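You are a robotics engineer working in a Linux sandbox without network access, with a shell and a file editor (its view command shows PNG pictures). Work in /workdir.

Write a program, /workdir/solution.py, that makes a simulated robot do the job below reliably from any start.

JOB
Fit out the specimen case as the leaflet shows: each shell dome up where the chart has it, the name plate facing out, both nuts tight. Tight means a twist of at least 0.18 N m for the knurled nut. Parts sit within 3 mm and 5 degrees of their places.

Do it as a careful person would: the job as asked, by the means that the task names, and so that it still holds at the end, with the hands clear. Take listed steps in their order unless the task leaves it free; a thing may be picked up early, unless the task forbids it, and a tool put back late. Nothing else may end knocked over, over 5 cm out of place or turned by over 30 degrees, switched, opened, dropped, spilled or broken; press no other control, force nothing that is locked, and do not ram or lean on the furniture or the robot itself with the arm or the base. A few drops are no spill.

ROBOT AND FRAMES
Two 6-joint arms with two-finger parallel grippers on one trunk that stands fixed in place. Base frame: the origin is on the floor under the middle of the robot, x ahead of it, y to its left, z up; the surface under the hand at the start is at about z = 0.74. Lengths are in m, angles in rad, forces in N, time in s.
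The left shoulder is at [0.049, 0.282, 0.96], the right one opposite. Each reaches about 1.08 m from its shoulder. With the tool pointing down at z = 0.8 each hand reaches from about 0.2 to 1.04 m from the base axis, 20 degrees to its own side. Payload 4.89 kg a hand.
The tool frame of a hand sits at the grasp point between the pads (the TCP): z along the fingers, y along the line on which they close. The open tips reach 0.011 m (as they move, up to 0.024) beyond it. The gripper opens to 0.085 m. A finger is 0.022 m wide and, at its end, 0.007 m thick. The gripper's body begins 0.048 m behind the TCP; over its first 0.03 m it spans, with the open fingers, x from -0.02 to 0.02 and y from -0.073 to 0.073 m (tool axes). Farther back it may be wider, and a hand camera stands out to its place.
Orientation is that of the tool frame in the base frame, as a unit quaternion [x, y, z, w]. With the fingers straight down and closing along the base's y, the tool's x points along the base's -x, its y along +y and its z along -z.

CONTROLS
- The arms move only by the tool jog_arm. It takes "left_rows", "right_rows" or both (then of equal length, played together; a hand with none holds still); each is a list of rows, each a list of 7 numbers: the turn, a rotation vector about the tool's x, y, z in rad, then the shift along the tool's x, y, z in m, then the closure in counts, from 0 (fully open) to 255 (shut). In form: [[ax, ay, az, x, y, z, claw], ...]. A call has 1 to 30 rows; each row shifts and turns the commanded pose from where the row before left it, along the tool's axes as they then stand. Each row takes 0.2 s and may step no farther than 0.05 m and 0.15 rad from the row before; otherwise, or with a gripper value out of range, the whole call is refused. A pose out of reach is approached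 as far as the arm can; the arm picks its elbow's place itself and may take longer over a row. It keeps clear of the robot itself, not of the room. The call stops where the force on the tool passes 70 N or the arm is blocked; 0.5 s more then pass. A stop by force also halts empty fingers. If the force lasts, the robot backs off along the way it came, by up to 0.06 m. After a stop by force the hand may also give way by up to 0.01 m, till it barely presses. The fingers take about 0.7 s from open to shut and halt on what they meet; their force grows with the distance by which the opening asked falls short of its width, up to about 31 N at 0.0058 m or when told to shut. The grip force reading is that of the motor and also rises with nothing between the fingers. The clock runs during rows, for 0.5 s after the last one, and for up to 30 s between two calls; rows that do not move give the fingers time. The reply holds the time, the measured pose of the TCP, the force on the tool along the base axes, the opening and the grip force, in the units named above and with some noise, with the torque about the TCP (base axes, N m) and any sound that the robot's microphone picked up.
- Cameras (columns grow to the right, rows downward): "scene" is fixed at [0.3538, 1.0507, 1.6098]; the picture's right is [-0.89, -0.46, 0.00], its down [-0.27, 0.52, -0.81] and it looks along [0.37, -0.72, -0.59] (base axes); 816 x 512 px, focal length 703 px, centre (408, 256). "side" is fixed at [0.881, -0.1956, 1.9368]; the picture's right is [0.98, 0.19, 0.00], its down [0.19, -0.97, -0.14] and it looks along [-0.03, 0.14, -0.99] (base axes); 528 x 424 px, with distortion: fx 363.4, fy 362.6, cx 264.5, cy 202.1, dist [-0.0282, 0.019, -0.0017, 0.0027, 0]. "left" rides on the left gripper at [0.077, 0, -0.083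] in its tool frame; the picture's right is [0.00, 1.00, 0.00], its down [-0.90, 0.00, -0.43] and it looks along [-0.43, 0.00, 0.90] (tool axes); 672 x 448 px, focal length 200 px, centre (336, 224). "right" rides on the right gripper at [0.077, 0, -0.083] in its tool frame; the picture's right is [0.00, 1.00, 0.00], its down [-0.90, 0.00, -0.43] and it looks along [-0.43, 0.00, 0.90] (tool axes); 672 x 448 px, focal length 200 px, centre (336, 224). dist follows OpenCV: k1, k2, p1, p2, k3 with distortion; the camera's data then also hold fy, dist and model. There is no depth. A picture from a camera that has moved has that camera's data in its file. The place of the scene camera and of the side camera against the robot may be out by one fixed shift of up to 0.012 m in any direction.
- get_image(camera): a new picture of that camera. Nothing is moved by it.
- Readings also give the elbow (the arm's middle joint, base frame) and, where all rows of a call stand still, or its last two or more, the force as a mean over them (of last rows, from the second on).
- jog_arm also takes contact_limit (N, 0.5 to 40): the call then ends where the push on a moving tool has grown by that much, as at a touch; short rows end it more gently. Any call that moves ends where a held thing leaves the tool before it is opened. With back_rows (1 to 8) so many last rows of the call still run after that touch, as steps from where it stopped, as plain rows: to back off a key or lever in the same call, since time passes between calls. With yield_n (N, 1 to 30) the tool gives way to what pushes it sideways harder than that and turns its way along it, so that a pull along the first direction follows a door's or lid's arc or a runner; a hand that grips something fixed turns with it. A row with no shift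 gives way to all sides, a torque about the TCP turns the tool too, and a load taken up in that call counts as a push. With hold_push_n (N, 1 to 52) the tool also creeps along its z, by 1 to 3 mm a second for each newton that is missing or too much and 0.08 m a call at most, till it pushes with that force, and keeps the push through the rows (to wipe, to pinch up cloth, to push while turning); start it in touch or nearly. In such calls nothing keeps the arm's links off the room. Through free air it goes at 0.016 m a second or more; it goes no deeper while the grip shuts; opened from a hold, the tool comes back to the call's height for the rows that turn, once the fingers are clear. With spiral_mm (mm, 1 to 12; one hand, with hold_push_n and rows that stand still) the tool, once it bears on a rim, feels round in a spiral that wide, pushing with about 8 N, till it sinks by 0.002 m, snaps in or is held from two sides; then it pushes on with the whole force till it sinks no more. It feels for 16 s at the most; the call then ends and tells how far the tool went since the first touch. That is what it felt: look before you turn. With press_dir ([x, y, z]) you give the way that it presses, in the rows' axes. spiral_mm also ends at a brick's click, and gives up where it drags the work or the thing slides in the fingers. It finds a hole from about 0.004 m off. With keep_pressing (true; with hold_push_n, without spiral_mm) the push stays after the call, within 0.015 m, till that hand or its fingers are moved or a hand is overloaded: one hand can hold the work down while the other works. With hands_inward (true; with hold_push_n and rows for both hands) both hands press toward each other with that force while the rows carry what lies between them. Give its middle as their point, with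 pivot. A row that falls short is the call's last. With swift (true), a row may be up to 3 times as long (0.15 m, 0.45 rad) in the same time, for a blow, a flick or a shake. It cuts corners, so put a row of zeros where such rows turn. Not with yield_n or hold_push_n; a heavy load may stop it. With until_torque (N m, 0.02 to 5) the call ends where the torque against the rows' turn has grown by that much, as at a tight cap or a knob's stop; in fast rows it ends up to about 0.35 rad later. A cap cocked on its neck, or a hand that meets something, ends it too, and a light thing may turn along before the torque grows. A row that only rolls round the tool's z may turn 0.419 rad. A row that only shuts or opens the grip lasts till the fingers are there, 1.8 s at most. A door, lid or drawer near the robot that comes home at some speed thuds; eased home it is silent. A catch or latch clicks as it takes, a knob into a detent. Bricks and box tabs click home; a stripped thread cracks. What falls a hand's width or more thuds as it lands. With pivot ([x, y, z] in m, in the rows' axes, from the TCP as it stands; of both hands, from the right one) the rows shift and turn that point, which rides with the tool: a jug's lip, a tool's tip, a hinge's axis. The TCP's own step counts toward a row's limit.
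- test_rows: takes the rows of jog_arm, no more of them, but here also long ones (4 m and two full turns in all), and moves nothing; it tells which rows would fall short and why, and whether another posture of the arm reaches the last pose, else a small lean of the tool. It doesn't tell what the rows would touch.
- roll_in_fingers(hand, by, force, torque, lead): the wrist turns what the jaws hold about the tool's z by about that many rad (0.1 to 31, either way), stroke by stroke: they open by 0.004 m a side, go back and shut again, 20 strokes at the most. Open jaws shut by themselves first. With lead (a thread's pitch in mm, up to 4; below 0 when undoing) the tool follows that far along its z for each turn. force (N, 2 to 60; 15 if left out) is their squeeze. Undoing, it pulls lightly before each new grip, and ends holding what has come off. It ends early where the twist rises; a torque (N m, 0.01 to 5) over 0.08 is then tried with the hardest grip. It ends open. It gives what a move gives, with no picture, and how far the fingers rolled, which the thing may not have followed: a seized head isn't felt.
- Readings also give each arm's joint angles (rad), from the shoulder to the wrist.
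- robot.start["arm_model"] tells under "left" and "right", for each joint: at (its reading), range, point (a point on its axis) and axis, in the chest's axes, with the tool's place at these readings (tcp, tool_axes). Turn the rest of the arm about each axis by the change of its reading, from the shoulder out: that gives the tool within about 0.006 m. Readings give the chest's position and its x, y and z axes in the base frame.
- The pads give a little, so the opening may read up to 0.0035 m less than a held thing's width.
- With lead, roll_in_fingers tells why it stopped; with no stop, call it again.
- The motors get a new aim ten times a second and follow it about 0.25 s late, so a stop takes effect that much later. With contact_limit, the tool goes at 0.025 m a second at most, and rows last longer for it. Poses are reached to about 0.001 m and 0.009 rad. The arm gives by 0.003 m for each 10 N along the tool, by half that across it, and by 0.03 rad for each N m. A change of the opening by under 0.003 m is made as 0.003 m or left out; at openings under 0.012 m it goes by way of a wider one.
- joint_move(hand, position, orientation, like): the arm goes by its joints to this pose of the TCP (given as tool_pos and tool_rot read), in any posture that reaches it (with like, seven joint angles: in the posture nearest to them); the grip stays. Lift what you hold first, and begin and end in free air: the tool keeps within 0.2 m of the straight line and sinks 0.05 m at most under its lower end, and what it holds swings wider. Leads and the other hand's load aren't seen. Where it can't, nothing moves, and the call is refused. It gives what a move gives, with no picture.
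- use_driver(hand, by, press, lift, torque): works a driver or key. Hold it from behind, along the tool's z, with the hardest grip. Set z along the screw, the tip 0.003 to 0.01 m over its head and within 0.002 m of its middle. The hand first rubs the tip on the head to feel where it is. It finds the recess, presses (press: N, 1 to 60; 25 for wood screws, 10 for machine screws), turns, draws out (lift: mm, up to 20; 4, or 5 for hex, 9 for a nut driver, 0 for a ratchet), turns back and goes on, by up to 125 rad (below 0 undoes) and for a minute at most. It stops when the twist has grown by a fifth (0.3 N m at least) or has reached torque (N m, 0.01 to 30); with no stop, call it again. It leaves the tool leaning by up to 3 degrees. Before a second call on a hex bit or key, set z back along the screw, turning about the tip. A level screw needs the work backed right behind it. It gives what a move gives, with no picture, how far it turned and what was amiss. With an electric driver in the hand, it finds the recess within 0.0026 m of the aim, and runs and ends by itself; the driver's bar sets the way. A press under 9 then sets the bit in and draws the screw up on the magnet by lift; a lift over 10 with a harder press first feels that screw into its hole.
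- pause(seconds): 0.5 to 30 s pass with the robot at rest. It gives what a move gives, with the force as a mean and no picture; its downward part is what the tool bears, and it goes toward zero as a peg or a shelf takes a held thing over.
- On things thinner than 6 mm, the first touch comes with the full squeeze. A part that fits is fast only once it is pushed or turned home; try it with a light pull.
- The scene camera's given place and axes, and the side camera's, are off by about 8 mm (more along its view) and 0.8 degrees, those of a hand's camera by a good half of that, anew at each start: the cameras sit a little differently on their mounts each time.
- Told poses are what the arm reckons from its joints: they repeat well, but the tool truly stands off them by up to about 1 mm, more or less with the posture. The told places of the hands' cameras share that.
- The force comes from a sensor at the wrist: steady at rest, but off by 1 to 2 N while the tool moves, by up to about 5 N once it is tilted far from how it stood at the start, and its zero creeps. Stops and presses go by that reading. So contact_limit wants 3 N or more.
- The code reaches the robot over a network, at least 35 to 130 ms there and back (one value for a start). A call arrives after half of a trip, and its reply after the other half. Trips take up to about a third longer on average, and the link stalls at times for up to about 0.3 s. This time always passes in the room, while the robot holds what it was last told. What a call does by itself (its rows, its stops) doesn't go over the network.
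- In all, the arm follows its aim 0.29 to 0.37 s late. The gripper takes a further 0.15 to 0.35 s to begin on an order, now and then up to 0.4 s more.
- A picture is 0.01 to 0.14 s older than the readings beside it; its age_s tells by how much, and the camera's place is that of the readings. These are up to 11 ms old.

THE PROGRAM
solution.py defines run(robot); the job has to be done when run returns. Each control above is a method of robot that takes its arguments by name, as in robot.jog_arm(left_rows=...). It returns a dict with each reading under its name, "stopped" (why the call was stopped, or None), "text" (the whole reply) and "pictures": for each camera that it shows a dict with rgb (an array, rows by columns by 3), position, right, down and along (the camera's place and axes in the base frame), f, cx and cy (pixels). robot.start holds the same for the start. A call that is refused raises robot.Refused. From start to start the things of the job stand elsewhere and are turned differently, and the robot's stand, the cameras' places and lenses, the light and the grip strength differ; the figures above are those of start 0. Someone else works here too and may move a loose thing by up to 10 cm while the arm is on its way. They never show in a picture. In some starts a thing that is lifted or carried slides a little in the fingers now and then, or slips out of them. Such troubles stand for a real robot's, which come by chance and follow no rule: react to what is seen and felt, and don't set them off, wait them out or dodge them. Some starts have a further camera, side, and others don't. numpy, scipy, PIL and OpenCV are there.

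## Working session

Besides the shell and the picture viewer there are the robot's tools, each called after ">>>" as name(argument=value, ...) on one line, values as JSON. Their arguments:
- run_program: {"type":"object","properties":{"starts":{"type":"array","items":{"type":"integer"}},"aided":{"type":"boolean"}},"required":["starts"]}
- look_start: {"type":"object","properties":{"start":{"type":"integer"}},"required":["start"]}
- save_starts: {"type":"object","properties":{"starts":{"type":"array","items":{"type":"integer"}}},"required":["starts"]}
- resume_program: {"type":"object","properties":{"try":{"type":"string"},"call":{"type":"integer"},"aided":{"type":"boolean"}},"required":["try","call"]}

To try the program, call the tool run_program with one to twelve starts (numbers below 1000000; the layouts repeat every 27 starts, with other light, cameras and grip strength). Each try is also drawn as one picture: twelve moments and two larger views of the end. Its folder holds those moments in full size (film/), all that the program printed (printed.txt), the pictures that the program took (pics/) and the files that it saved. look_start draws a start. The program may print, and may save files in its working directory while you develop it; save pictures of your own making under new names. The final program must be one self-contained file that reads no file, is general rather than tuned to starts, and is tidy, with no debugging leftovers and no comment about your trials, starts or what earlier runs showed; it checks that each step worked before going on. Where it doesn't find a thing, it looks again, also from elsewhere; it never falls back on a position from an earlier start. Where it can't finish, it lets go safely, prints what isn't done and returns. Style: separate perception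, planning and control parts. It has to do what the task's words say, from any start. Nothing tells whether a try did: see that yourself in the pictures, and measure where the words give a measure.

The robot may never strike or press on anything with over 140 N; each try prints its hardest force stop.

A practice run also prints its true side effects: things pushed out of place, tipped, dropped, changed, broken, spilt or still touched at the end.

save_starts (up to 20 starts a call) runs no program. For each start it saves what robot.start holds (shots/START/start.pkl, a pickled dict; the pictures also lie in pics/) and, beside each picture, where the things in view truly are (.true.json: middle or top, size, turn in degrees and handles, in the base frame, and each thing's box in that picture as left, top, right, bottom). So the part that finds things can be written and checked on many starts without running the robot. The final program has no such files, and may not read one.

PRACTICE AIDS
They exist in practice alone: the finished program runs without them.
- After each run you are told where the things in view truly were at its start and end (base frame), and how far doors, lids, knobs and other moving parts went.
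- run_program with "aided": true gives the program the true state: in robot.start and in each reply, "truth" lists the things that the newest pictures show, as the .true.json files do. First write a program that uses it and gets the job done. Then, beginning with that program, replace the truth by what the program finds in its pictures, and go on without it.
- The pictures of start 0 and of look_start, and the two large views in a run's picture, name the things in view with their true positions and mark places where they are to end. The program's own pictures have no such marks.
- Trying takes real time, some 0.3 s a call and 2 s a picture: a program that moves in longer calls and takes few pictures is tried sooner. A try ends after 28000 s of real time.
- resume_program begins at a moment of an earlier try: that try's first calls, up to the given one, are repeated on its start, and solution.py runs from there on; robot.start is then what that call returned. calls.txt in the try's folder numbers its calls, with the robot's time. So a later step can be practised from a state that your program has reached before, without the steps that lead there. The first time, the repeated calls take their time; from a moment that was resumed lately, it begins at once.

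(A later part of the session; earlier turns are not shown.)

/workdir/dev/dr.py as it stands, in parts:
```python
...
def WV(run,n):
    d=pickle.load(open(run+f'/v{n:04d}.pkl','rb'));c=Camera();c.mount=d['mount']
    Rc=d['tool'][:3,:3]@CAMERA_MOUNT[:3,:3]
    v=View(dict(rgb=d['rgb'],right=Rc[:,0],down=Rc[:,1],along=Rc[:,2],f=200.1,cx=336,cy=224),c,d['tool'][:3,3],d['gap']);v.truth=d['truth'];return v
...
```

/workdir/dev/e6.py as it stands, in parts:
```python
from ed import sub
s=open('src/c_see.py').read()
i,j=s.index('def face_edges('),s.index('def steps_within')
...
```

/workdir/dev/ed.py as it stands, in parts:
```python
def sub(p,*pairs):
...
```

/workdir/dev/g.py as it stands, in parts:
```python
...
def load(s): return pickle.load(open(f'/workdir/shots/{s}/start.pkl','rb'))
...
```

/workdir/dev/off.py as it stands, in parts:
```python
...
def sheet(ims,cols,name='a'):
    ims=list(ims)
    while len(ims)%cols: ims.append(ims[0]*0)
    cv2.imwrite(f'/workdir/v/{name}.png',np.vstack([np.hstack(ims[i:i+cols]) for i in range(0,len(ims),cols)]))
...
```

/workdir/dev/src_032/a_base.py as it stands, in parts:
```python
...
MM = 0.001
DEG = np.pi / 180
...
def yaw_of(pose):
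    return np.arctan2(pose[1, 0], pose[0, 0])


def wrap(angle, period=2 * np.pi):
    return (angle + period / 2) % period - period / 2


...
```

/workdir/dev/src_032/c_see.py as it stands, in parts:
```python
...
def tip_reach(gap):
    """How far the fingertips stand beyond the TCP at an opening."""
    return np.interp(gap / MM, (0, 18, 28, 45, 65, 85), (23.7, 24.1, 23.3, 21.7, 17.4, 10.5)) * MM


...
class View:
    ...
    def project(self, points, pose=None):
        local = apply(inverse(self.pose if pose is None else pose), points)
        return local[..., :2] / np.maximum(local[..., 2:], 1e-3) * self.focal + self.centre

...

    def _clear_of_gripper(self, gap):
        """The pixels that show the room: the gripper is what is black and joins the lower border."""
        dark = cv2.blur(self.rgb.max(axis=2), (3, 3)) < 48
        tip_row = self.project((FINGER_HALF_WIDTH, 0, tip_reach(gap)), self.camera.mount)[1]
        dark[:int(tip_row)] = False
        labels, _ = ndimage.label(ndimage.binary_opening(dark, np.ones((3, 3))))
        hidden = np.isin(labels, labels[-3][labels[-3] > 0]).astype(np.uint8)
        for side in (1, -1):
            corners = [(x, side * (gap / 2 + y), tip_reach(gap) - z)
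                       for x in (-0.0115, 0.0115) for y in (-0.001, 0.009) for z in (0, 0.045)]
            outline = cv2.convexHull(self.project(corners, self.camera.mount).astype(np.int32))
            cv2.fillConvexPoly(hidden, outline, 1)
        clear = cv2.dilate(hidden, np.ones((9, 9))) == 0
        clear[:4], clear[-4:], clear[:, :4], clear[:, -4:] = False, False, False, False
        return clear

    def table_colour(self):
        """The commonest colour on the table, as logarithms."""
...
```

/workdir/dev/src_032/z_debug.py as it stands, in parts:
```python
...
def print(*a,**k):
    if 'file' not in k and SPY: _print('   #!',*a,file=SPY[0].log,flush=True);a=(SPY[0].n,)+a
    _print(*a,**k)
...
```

View /workdir/v/a.png

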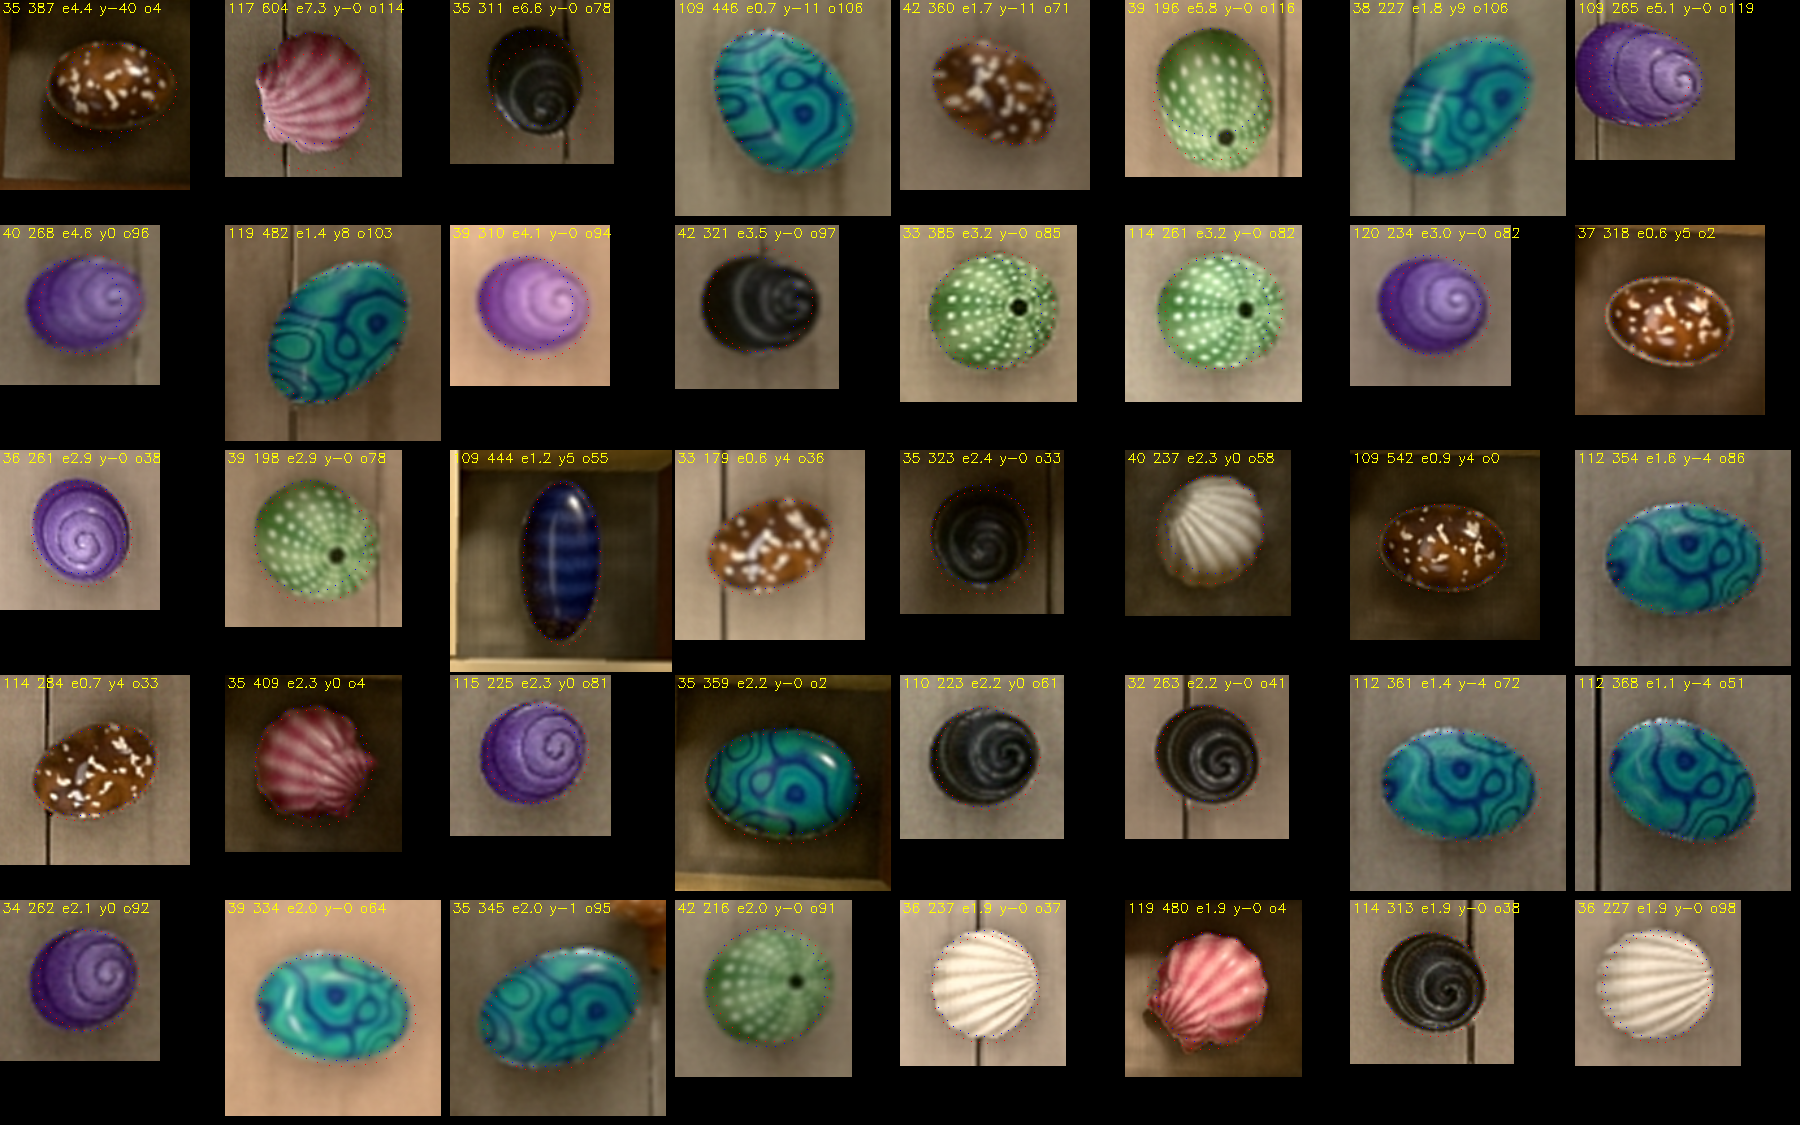

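```bash
cd /workdir/dev; cat > se3.py <<'E'
from se import *
R=pickle.load(open('/tmp/R1_2_2.pkl','rb'));o=''
for r,d in zip(R,D):
    if 'clam' in d['name'] and '032' in d['run'] and d['incase']: o+='%s:%.0f '%(d['run'][-3:],wrap(r[2]-yaw_of(d['p']),np.pi)/DEG)
print(o)
from dr import WV
ims=[]
for run in sorted(glob.glob('/workdir/runs/032*')):
    fs=sorted(glob.glob(run+'/v*.pkl'));row=[]
    for f in fs[::max(1,len(fs)//14)]:
        v=WV(run,int(f[-8:-4]));m=v.rgb.max(2);row.append('%d/%d'%(np.median(m[-30:-5,250:420]),np.exp(v.table_colour().max())-8))
    print(run[-3:],*row)
run=glob.glob('/workdir/runs/032*119')[0];fs=sorted(glob.glob(run+'/v*.pkl'))
for f in [fs[k] for k in (22,25,28,31,60,70)]:
    v=WV(run,int(f[-8:-4]));im=v.rgb[:,:,::-1].astype(np.uint8).copy();im[cv2.Canny(v.clear.astype(np.uint8)*255,50,100)>0]=(0,0,255);ims.append(im)
sheet(ims,3)
E
python3 se3.py
```

```text
108:1 108:1 109:-2 109:2 110:1 110:-1 111:2 111:3 112:1 112:1 114:7 114:1 115:2 115:-1 116:-8 116:3 116:5 116:3 117:-3 117:2 118:1 118:1 119:1 119:-2 120:0 120:2 120:5 120:1 
108 14/150 17/155 16/149 27/224 15/174 15/144 10/153 25/170 15/147 16/152 15/144 16/148 14/141 18/169 11/160
109 14/130 19/145 24/164 25/231 19/149 31/170 14/130 18/125 16/137 24/152 17/131 19/141 16/136 16/153 20/192
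110 11/151 19/148 10/156 37/170 13/163 10/151 7/139 12/161 8/151 13/159 12/154 11/177 9/150 11/156 8/155
111 18/162 21/128 15/137 33/134 16/153 16/154 16/161 13/135 13/129 11/132 15/136 11/119 11/123 14/153 15/162 22/222
112 22/157 32/113 19/130 42/139 21/140 21/139 16/130 17/129 14/108 13/106 17/118 13/117 23/186 20/145 29/241
114 23/175 41/190 28/198 36/192 24/172 27/202 23/203 27/206 23/196 27/175 26/203 42/253 28/188 26/181 41/230 28/243
115 21/157 21/146 17/137 48/169 17/137 19/157 17/156 13/143 15/140 19/147 16/135 15/150 22/162 18/151 23/248
116 11/132 12/130 12/128 12/135 11/127 13/153 12/168 12/162 13/162 15/143 15/150 12/134 11/139 13/151 14/150 10/140
117 19/140 39/143 17/127 15/123 26/160 16/145 17/130 29/227 21/155 22/144 23/155 19/144 27/225 18/151 19/210
118 22/147 14/126 26/148 18/126 15/141 15/124 21/140 15/137 15/123 17/136 17/133 18/135 21/158 17/131 21/234
119 18/127 27/160 18/136 20/132 23/174 17/135 23/247 19/136 21/167 21/155 18/242 26/156 21/160 22/170 23/240
120 15/171 13/156 15/167 15/158 15/171 15/161 14/178 15/158 10/142 14/157 13/157 13/153 14/171 13/149 12/165
```

View /workdir/v/a.png

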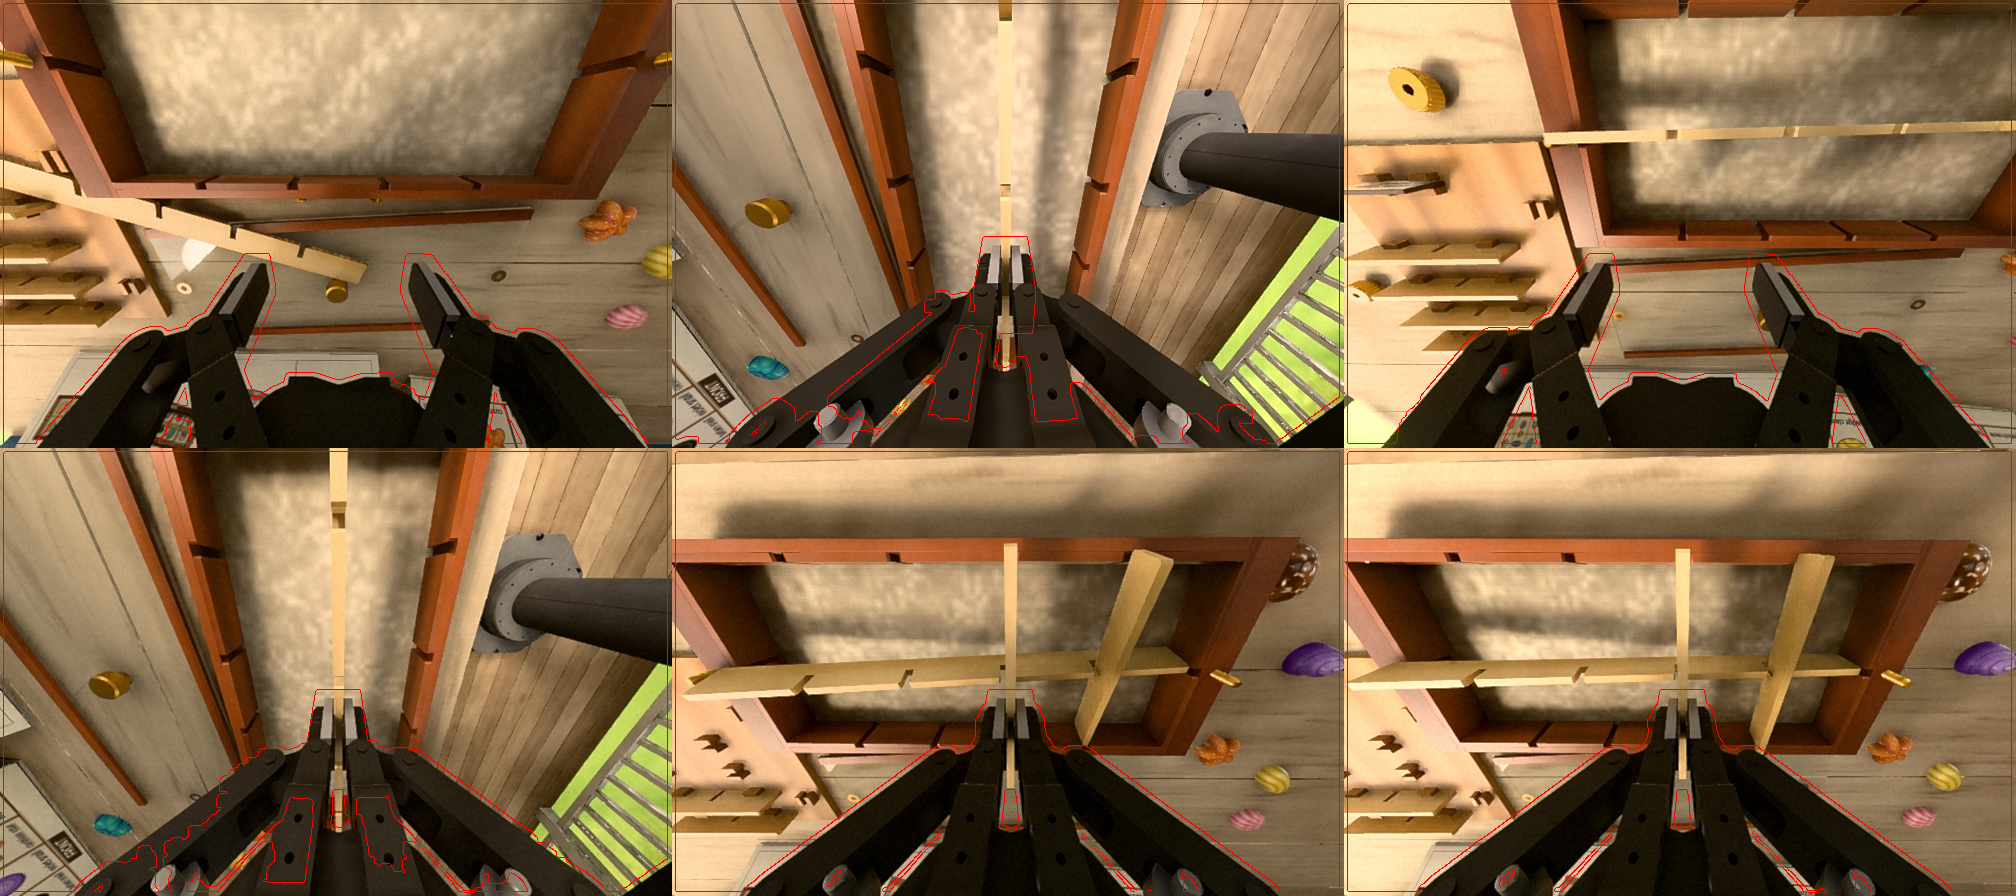

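```bash
cd /workdir/dev; cat ed.py; python3 - <<'E'
from ed import sub
s=open('src/c_see.py').read()
a=s.index('    def _clear_of_gripper');b=s.index('        clear = cv2.dilate')
s=s[:a]+'''    def _clear_of_gripper(self, gap):
        """The pixels that show the room, rather than the fingers, their links or the gripper's body."""
        inner, tip = gap / MM / 2, tip_reach(gap) / MM
        finger = [(x, inner + y, tip - z) for x in (-11.5, 11.5) for y, z in ((-1, 0), (9, 0), (15, 10), (15, 45), (-1, 45))]
        links = [(x, y, z) for x in (-18, 18) for y, z in ((inner, tip - 42), (inner + 28, tip - 42), (73, -56), (0, -62))]
        body = [(x, y, z) for x, y in ((-20, 0), (-20, 18), (20, 0), (20, 18)) for z in (-48, -70)]
        hidden = np.zeros(self.rgb.shape[:2], np.uint8)
        for corners, side in product((finger, links, body), (1, -1)):
            pixels = self.project(np.array(corners) * (MM, side * MM, MM), self.camera.mount)
            cv2.fillConvexPoly(hidden, cv2.convexHull(pixels.astype(np.int32)), 1)
'''+s[b:]
open('src/c_see.py','w').write(s)
E
cat > gm.py <<'E'
from dr import *
ims=[]
for run in (glob.glob('/workdir/runs/032*119')[0],glob.glob('/workdir/runs/032*114')[0]):
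    got={}
    for f in sorted(glob.glob(run+'/v*.pkl'))[15:]:
        g=pickle.load(open(f,'rb'))['gap'];got.setdefault(int(np.digitize(g,(.01,.028,.06))),f)
    for k in sorted(got):
        v=WV(run,int(got[k][-8:-4]));im=v.rgb[:,:,::-1].astype(np.uint8).copy();im[cv2.Canny(v.clear.astype(np.uint8)*255,50,100)>0]=(0,0,255);ims.append(im[220:])
sheet(ims,2)
E
python3 gm.py
```

```text
def sub(p,*pairs):
    p='/workdir/dev/src/'+p;s=open(p).read()
    for a,b in zip(pairs[::2],pairs[1::2]):
        if isinstance(a,tuple):
            i=s.index(a[0]);j=s.index(a[1],i) if a[1] else len(s);s=s[:i]+b+s[j:]
        else:
            assert s.count(a)==1,(p,a,s.count(a));s=s.replace(a,b)
    open(p,'w').write(s)
```

View /workdir/v/a.png

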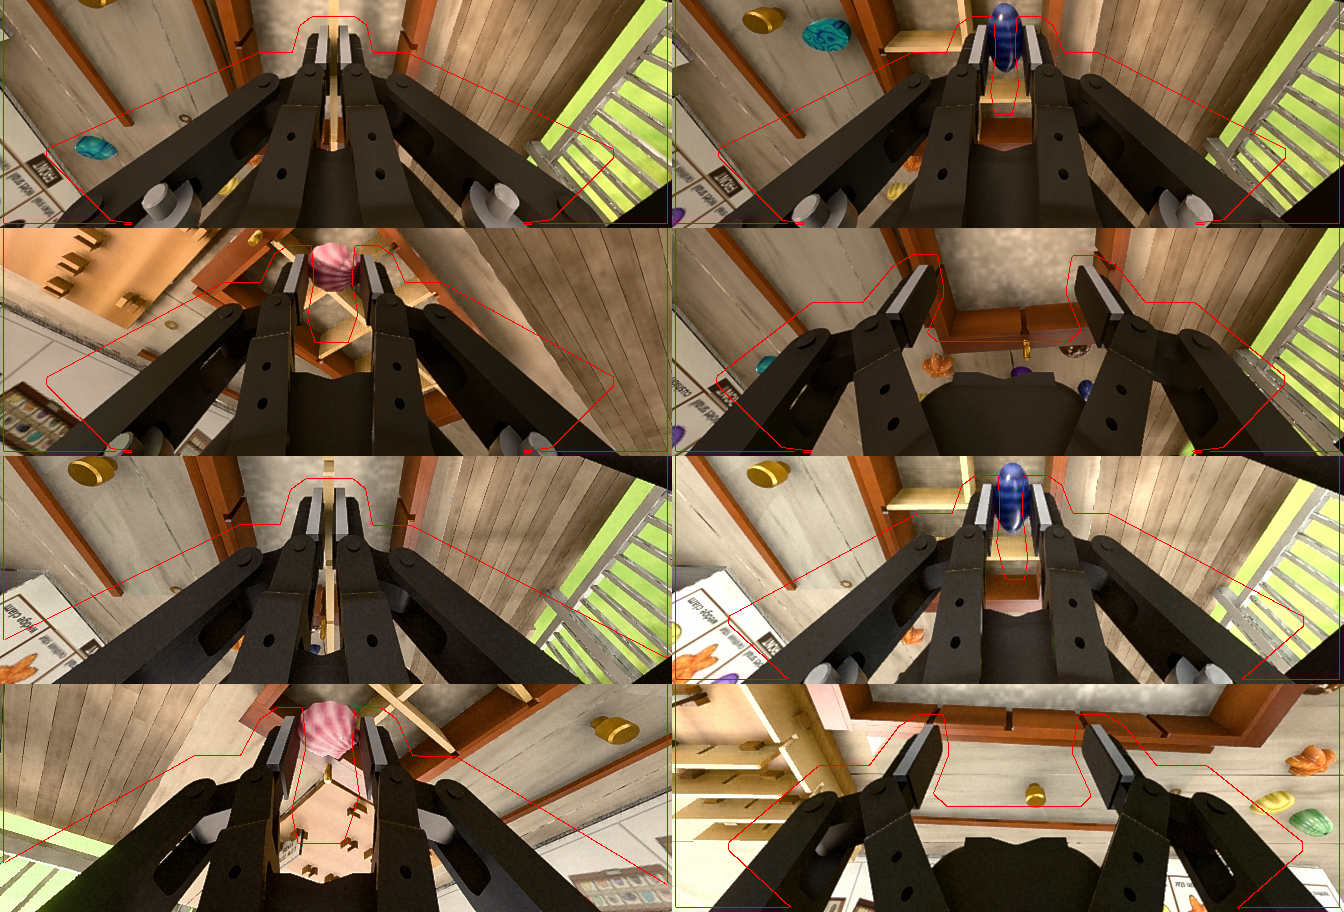

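```bash
cd /workdir/dev; python3 - <<'E'
from ed import sub
sub('c_see.py',('        finger = [(x, inner','        clear = cv2.dilate'),'''        finger = [(x, inner + y, tip - z) for x in (-11, 11) for y, z in ((-1, 0), (9, 0), (15, 18), (15, 40), (-1, 40))]
        links = [(14, y, z) for y, z in ((inner - 1, tip - 43), (inner + 29, tip - 43), (76, -62), (76, -90), (0, -90))]
        body = [(14, y, z) for y in (0, 40) for z in (-49, -90)]
        hidden = np.zeros(self.rgb.shape[:2], np.uint8)
        for corners, side in product((finger, links, body), (1, -1)):
            pixels = self.project(np.array(corners) * (MM, side * MM, MM), self.camera.mount)
            cv2.fillConvexPoly(hidden, cv2.convexHull(pixels.astype(np.int32)), 1)
''')
E
python3 gm.py; cat nv2.py; cat nv.py | head -30
```

```text
from nv import *
from dr import WV
def joined(*parts):
    return Shape(np.vstack([apply(p,s.points) for s,p in parts]),np.vstack([s.tangents@p[:3,:3].T for s,p in parts]),
      np.vstack([np.sort(apply(p,s.boxes),axis=1) for s,p in parts]))
SHUT=joined((CASE,np.eye(4)),(LID,SEAT_LID),(LONG_DIVIDER,SEAT_LONG),*((SHORT_DIVIDER,s) for s in SEAT_SHORTS))
for run in sorted(glob.glob('/workdir/runs/032*')):
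    if run[-3:] in('116','119'): continue
    d=pickle.load(open(run+'/state_lid.pkl','rb'))[1];c0=d['case'][2];lid0=d['lid'][2]
    print(run[-3:],'before',ps(c0))
    for n in nutviews(run)[:4]:
        v=WV(run,n);o=[]
        for sh,p0,fr in ((LID,lid0,NEAR_TABLE),(SHUT,c0,NEAR_TABLE),(SHUT,c0,ON_TABLE)):
            b=Body(sh,p0,fr);fit([b],[v],(6,4,2.5,1.5,1.5))
            P=b.pose@inverse(p0)@c0
            end=apply(P,[(.174*np.sign((inverse(c0)@v.tool)[0,3]),0,.054)])[0]-apply(c0,[(.174*np.sign((inverse(c0)@v.tool)[0,3]),0,.054)])[0]
            o.append('%s %.2f %d'%(np.round(end/MM,1),b.support,b.seen))
        nut=Body(NUT,rigid(position=apply(v.tool,(0,0,0)))@flat(0,0,0,-.0243),np.array([.002,.002,.001,0,0,0]));p0=nut.pose;fit([nut],[v],(3,2,1.5))
        print('  ',n,' | '.join(o),'nut',np.round((nut.pose-p0)[:3,3]/MM,1),'%.2f'%nut.support)
from off import *
import re
def nutviews(run):
    n=0;on=False;out=[];last=None
    for l in open(run+'/log.txt'):
        if l[0].isdigit(): n=int(l.split()[0])
        on=on or 'DONE lid' in l
        if on and '# refit lid 0 ' in l: out.append(n)
    return out
if __name__=='__main__':
    from dr import WV
    run=glob.glob('/workdir/runs/032_start114')[0];ns=nutviews(run);print(ns)
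    ims=[]
    for n in (ns[0],ns[1]):
        v=WV(run,n);ims.append(cv2.resize(np.ascontiguousarray(v.rgb[40:400,86:586,::-1].astype(np.uint8)[::-1,::-1]),None,fx=1.8,fy=1.8,interpolation=cv2.INTER_CUBIC))
    sheet(ims,2)
```

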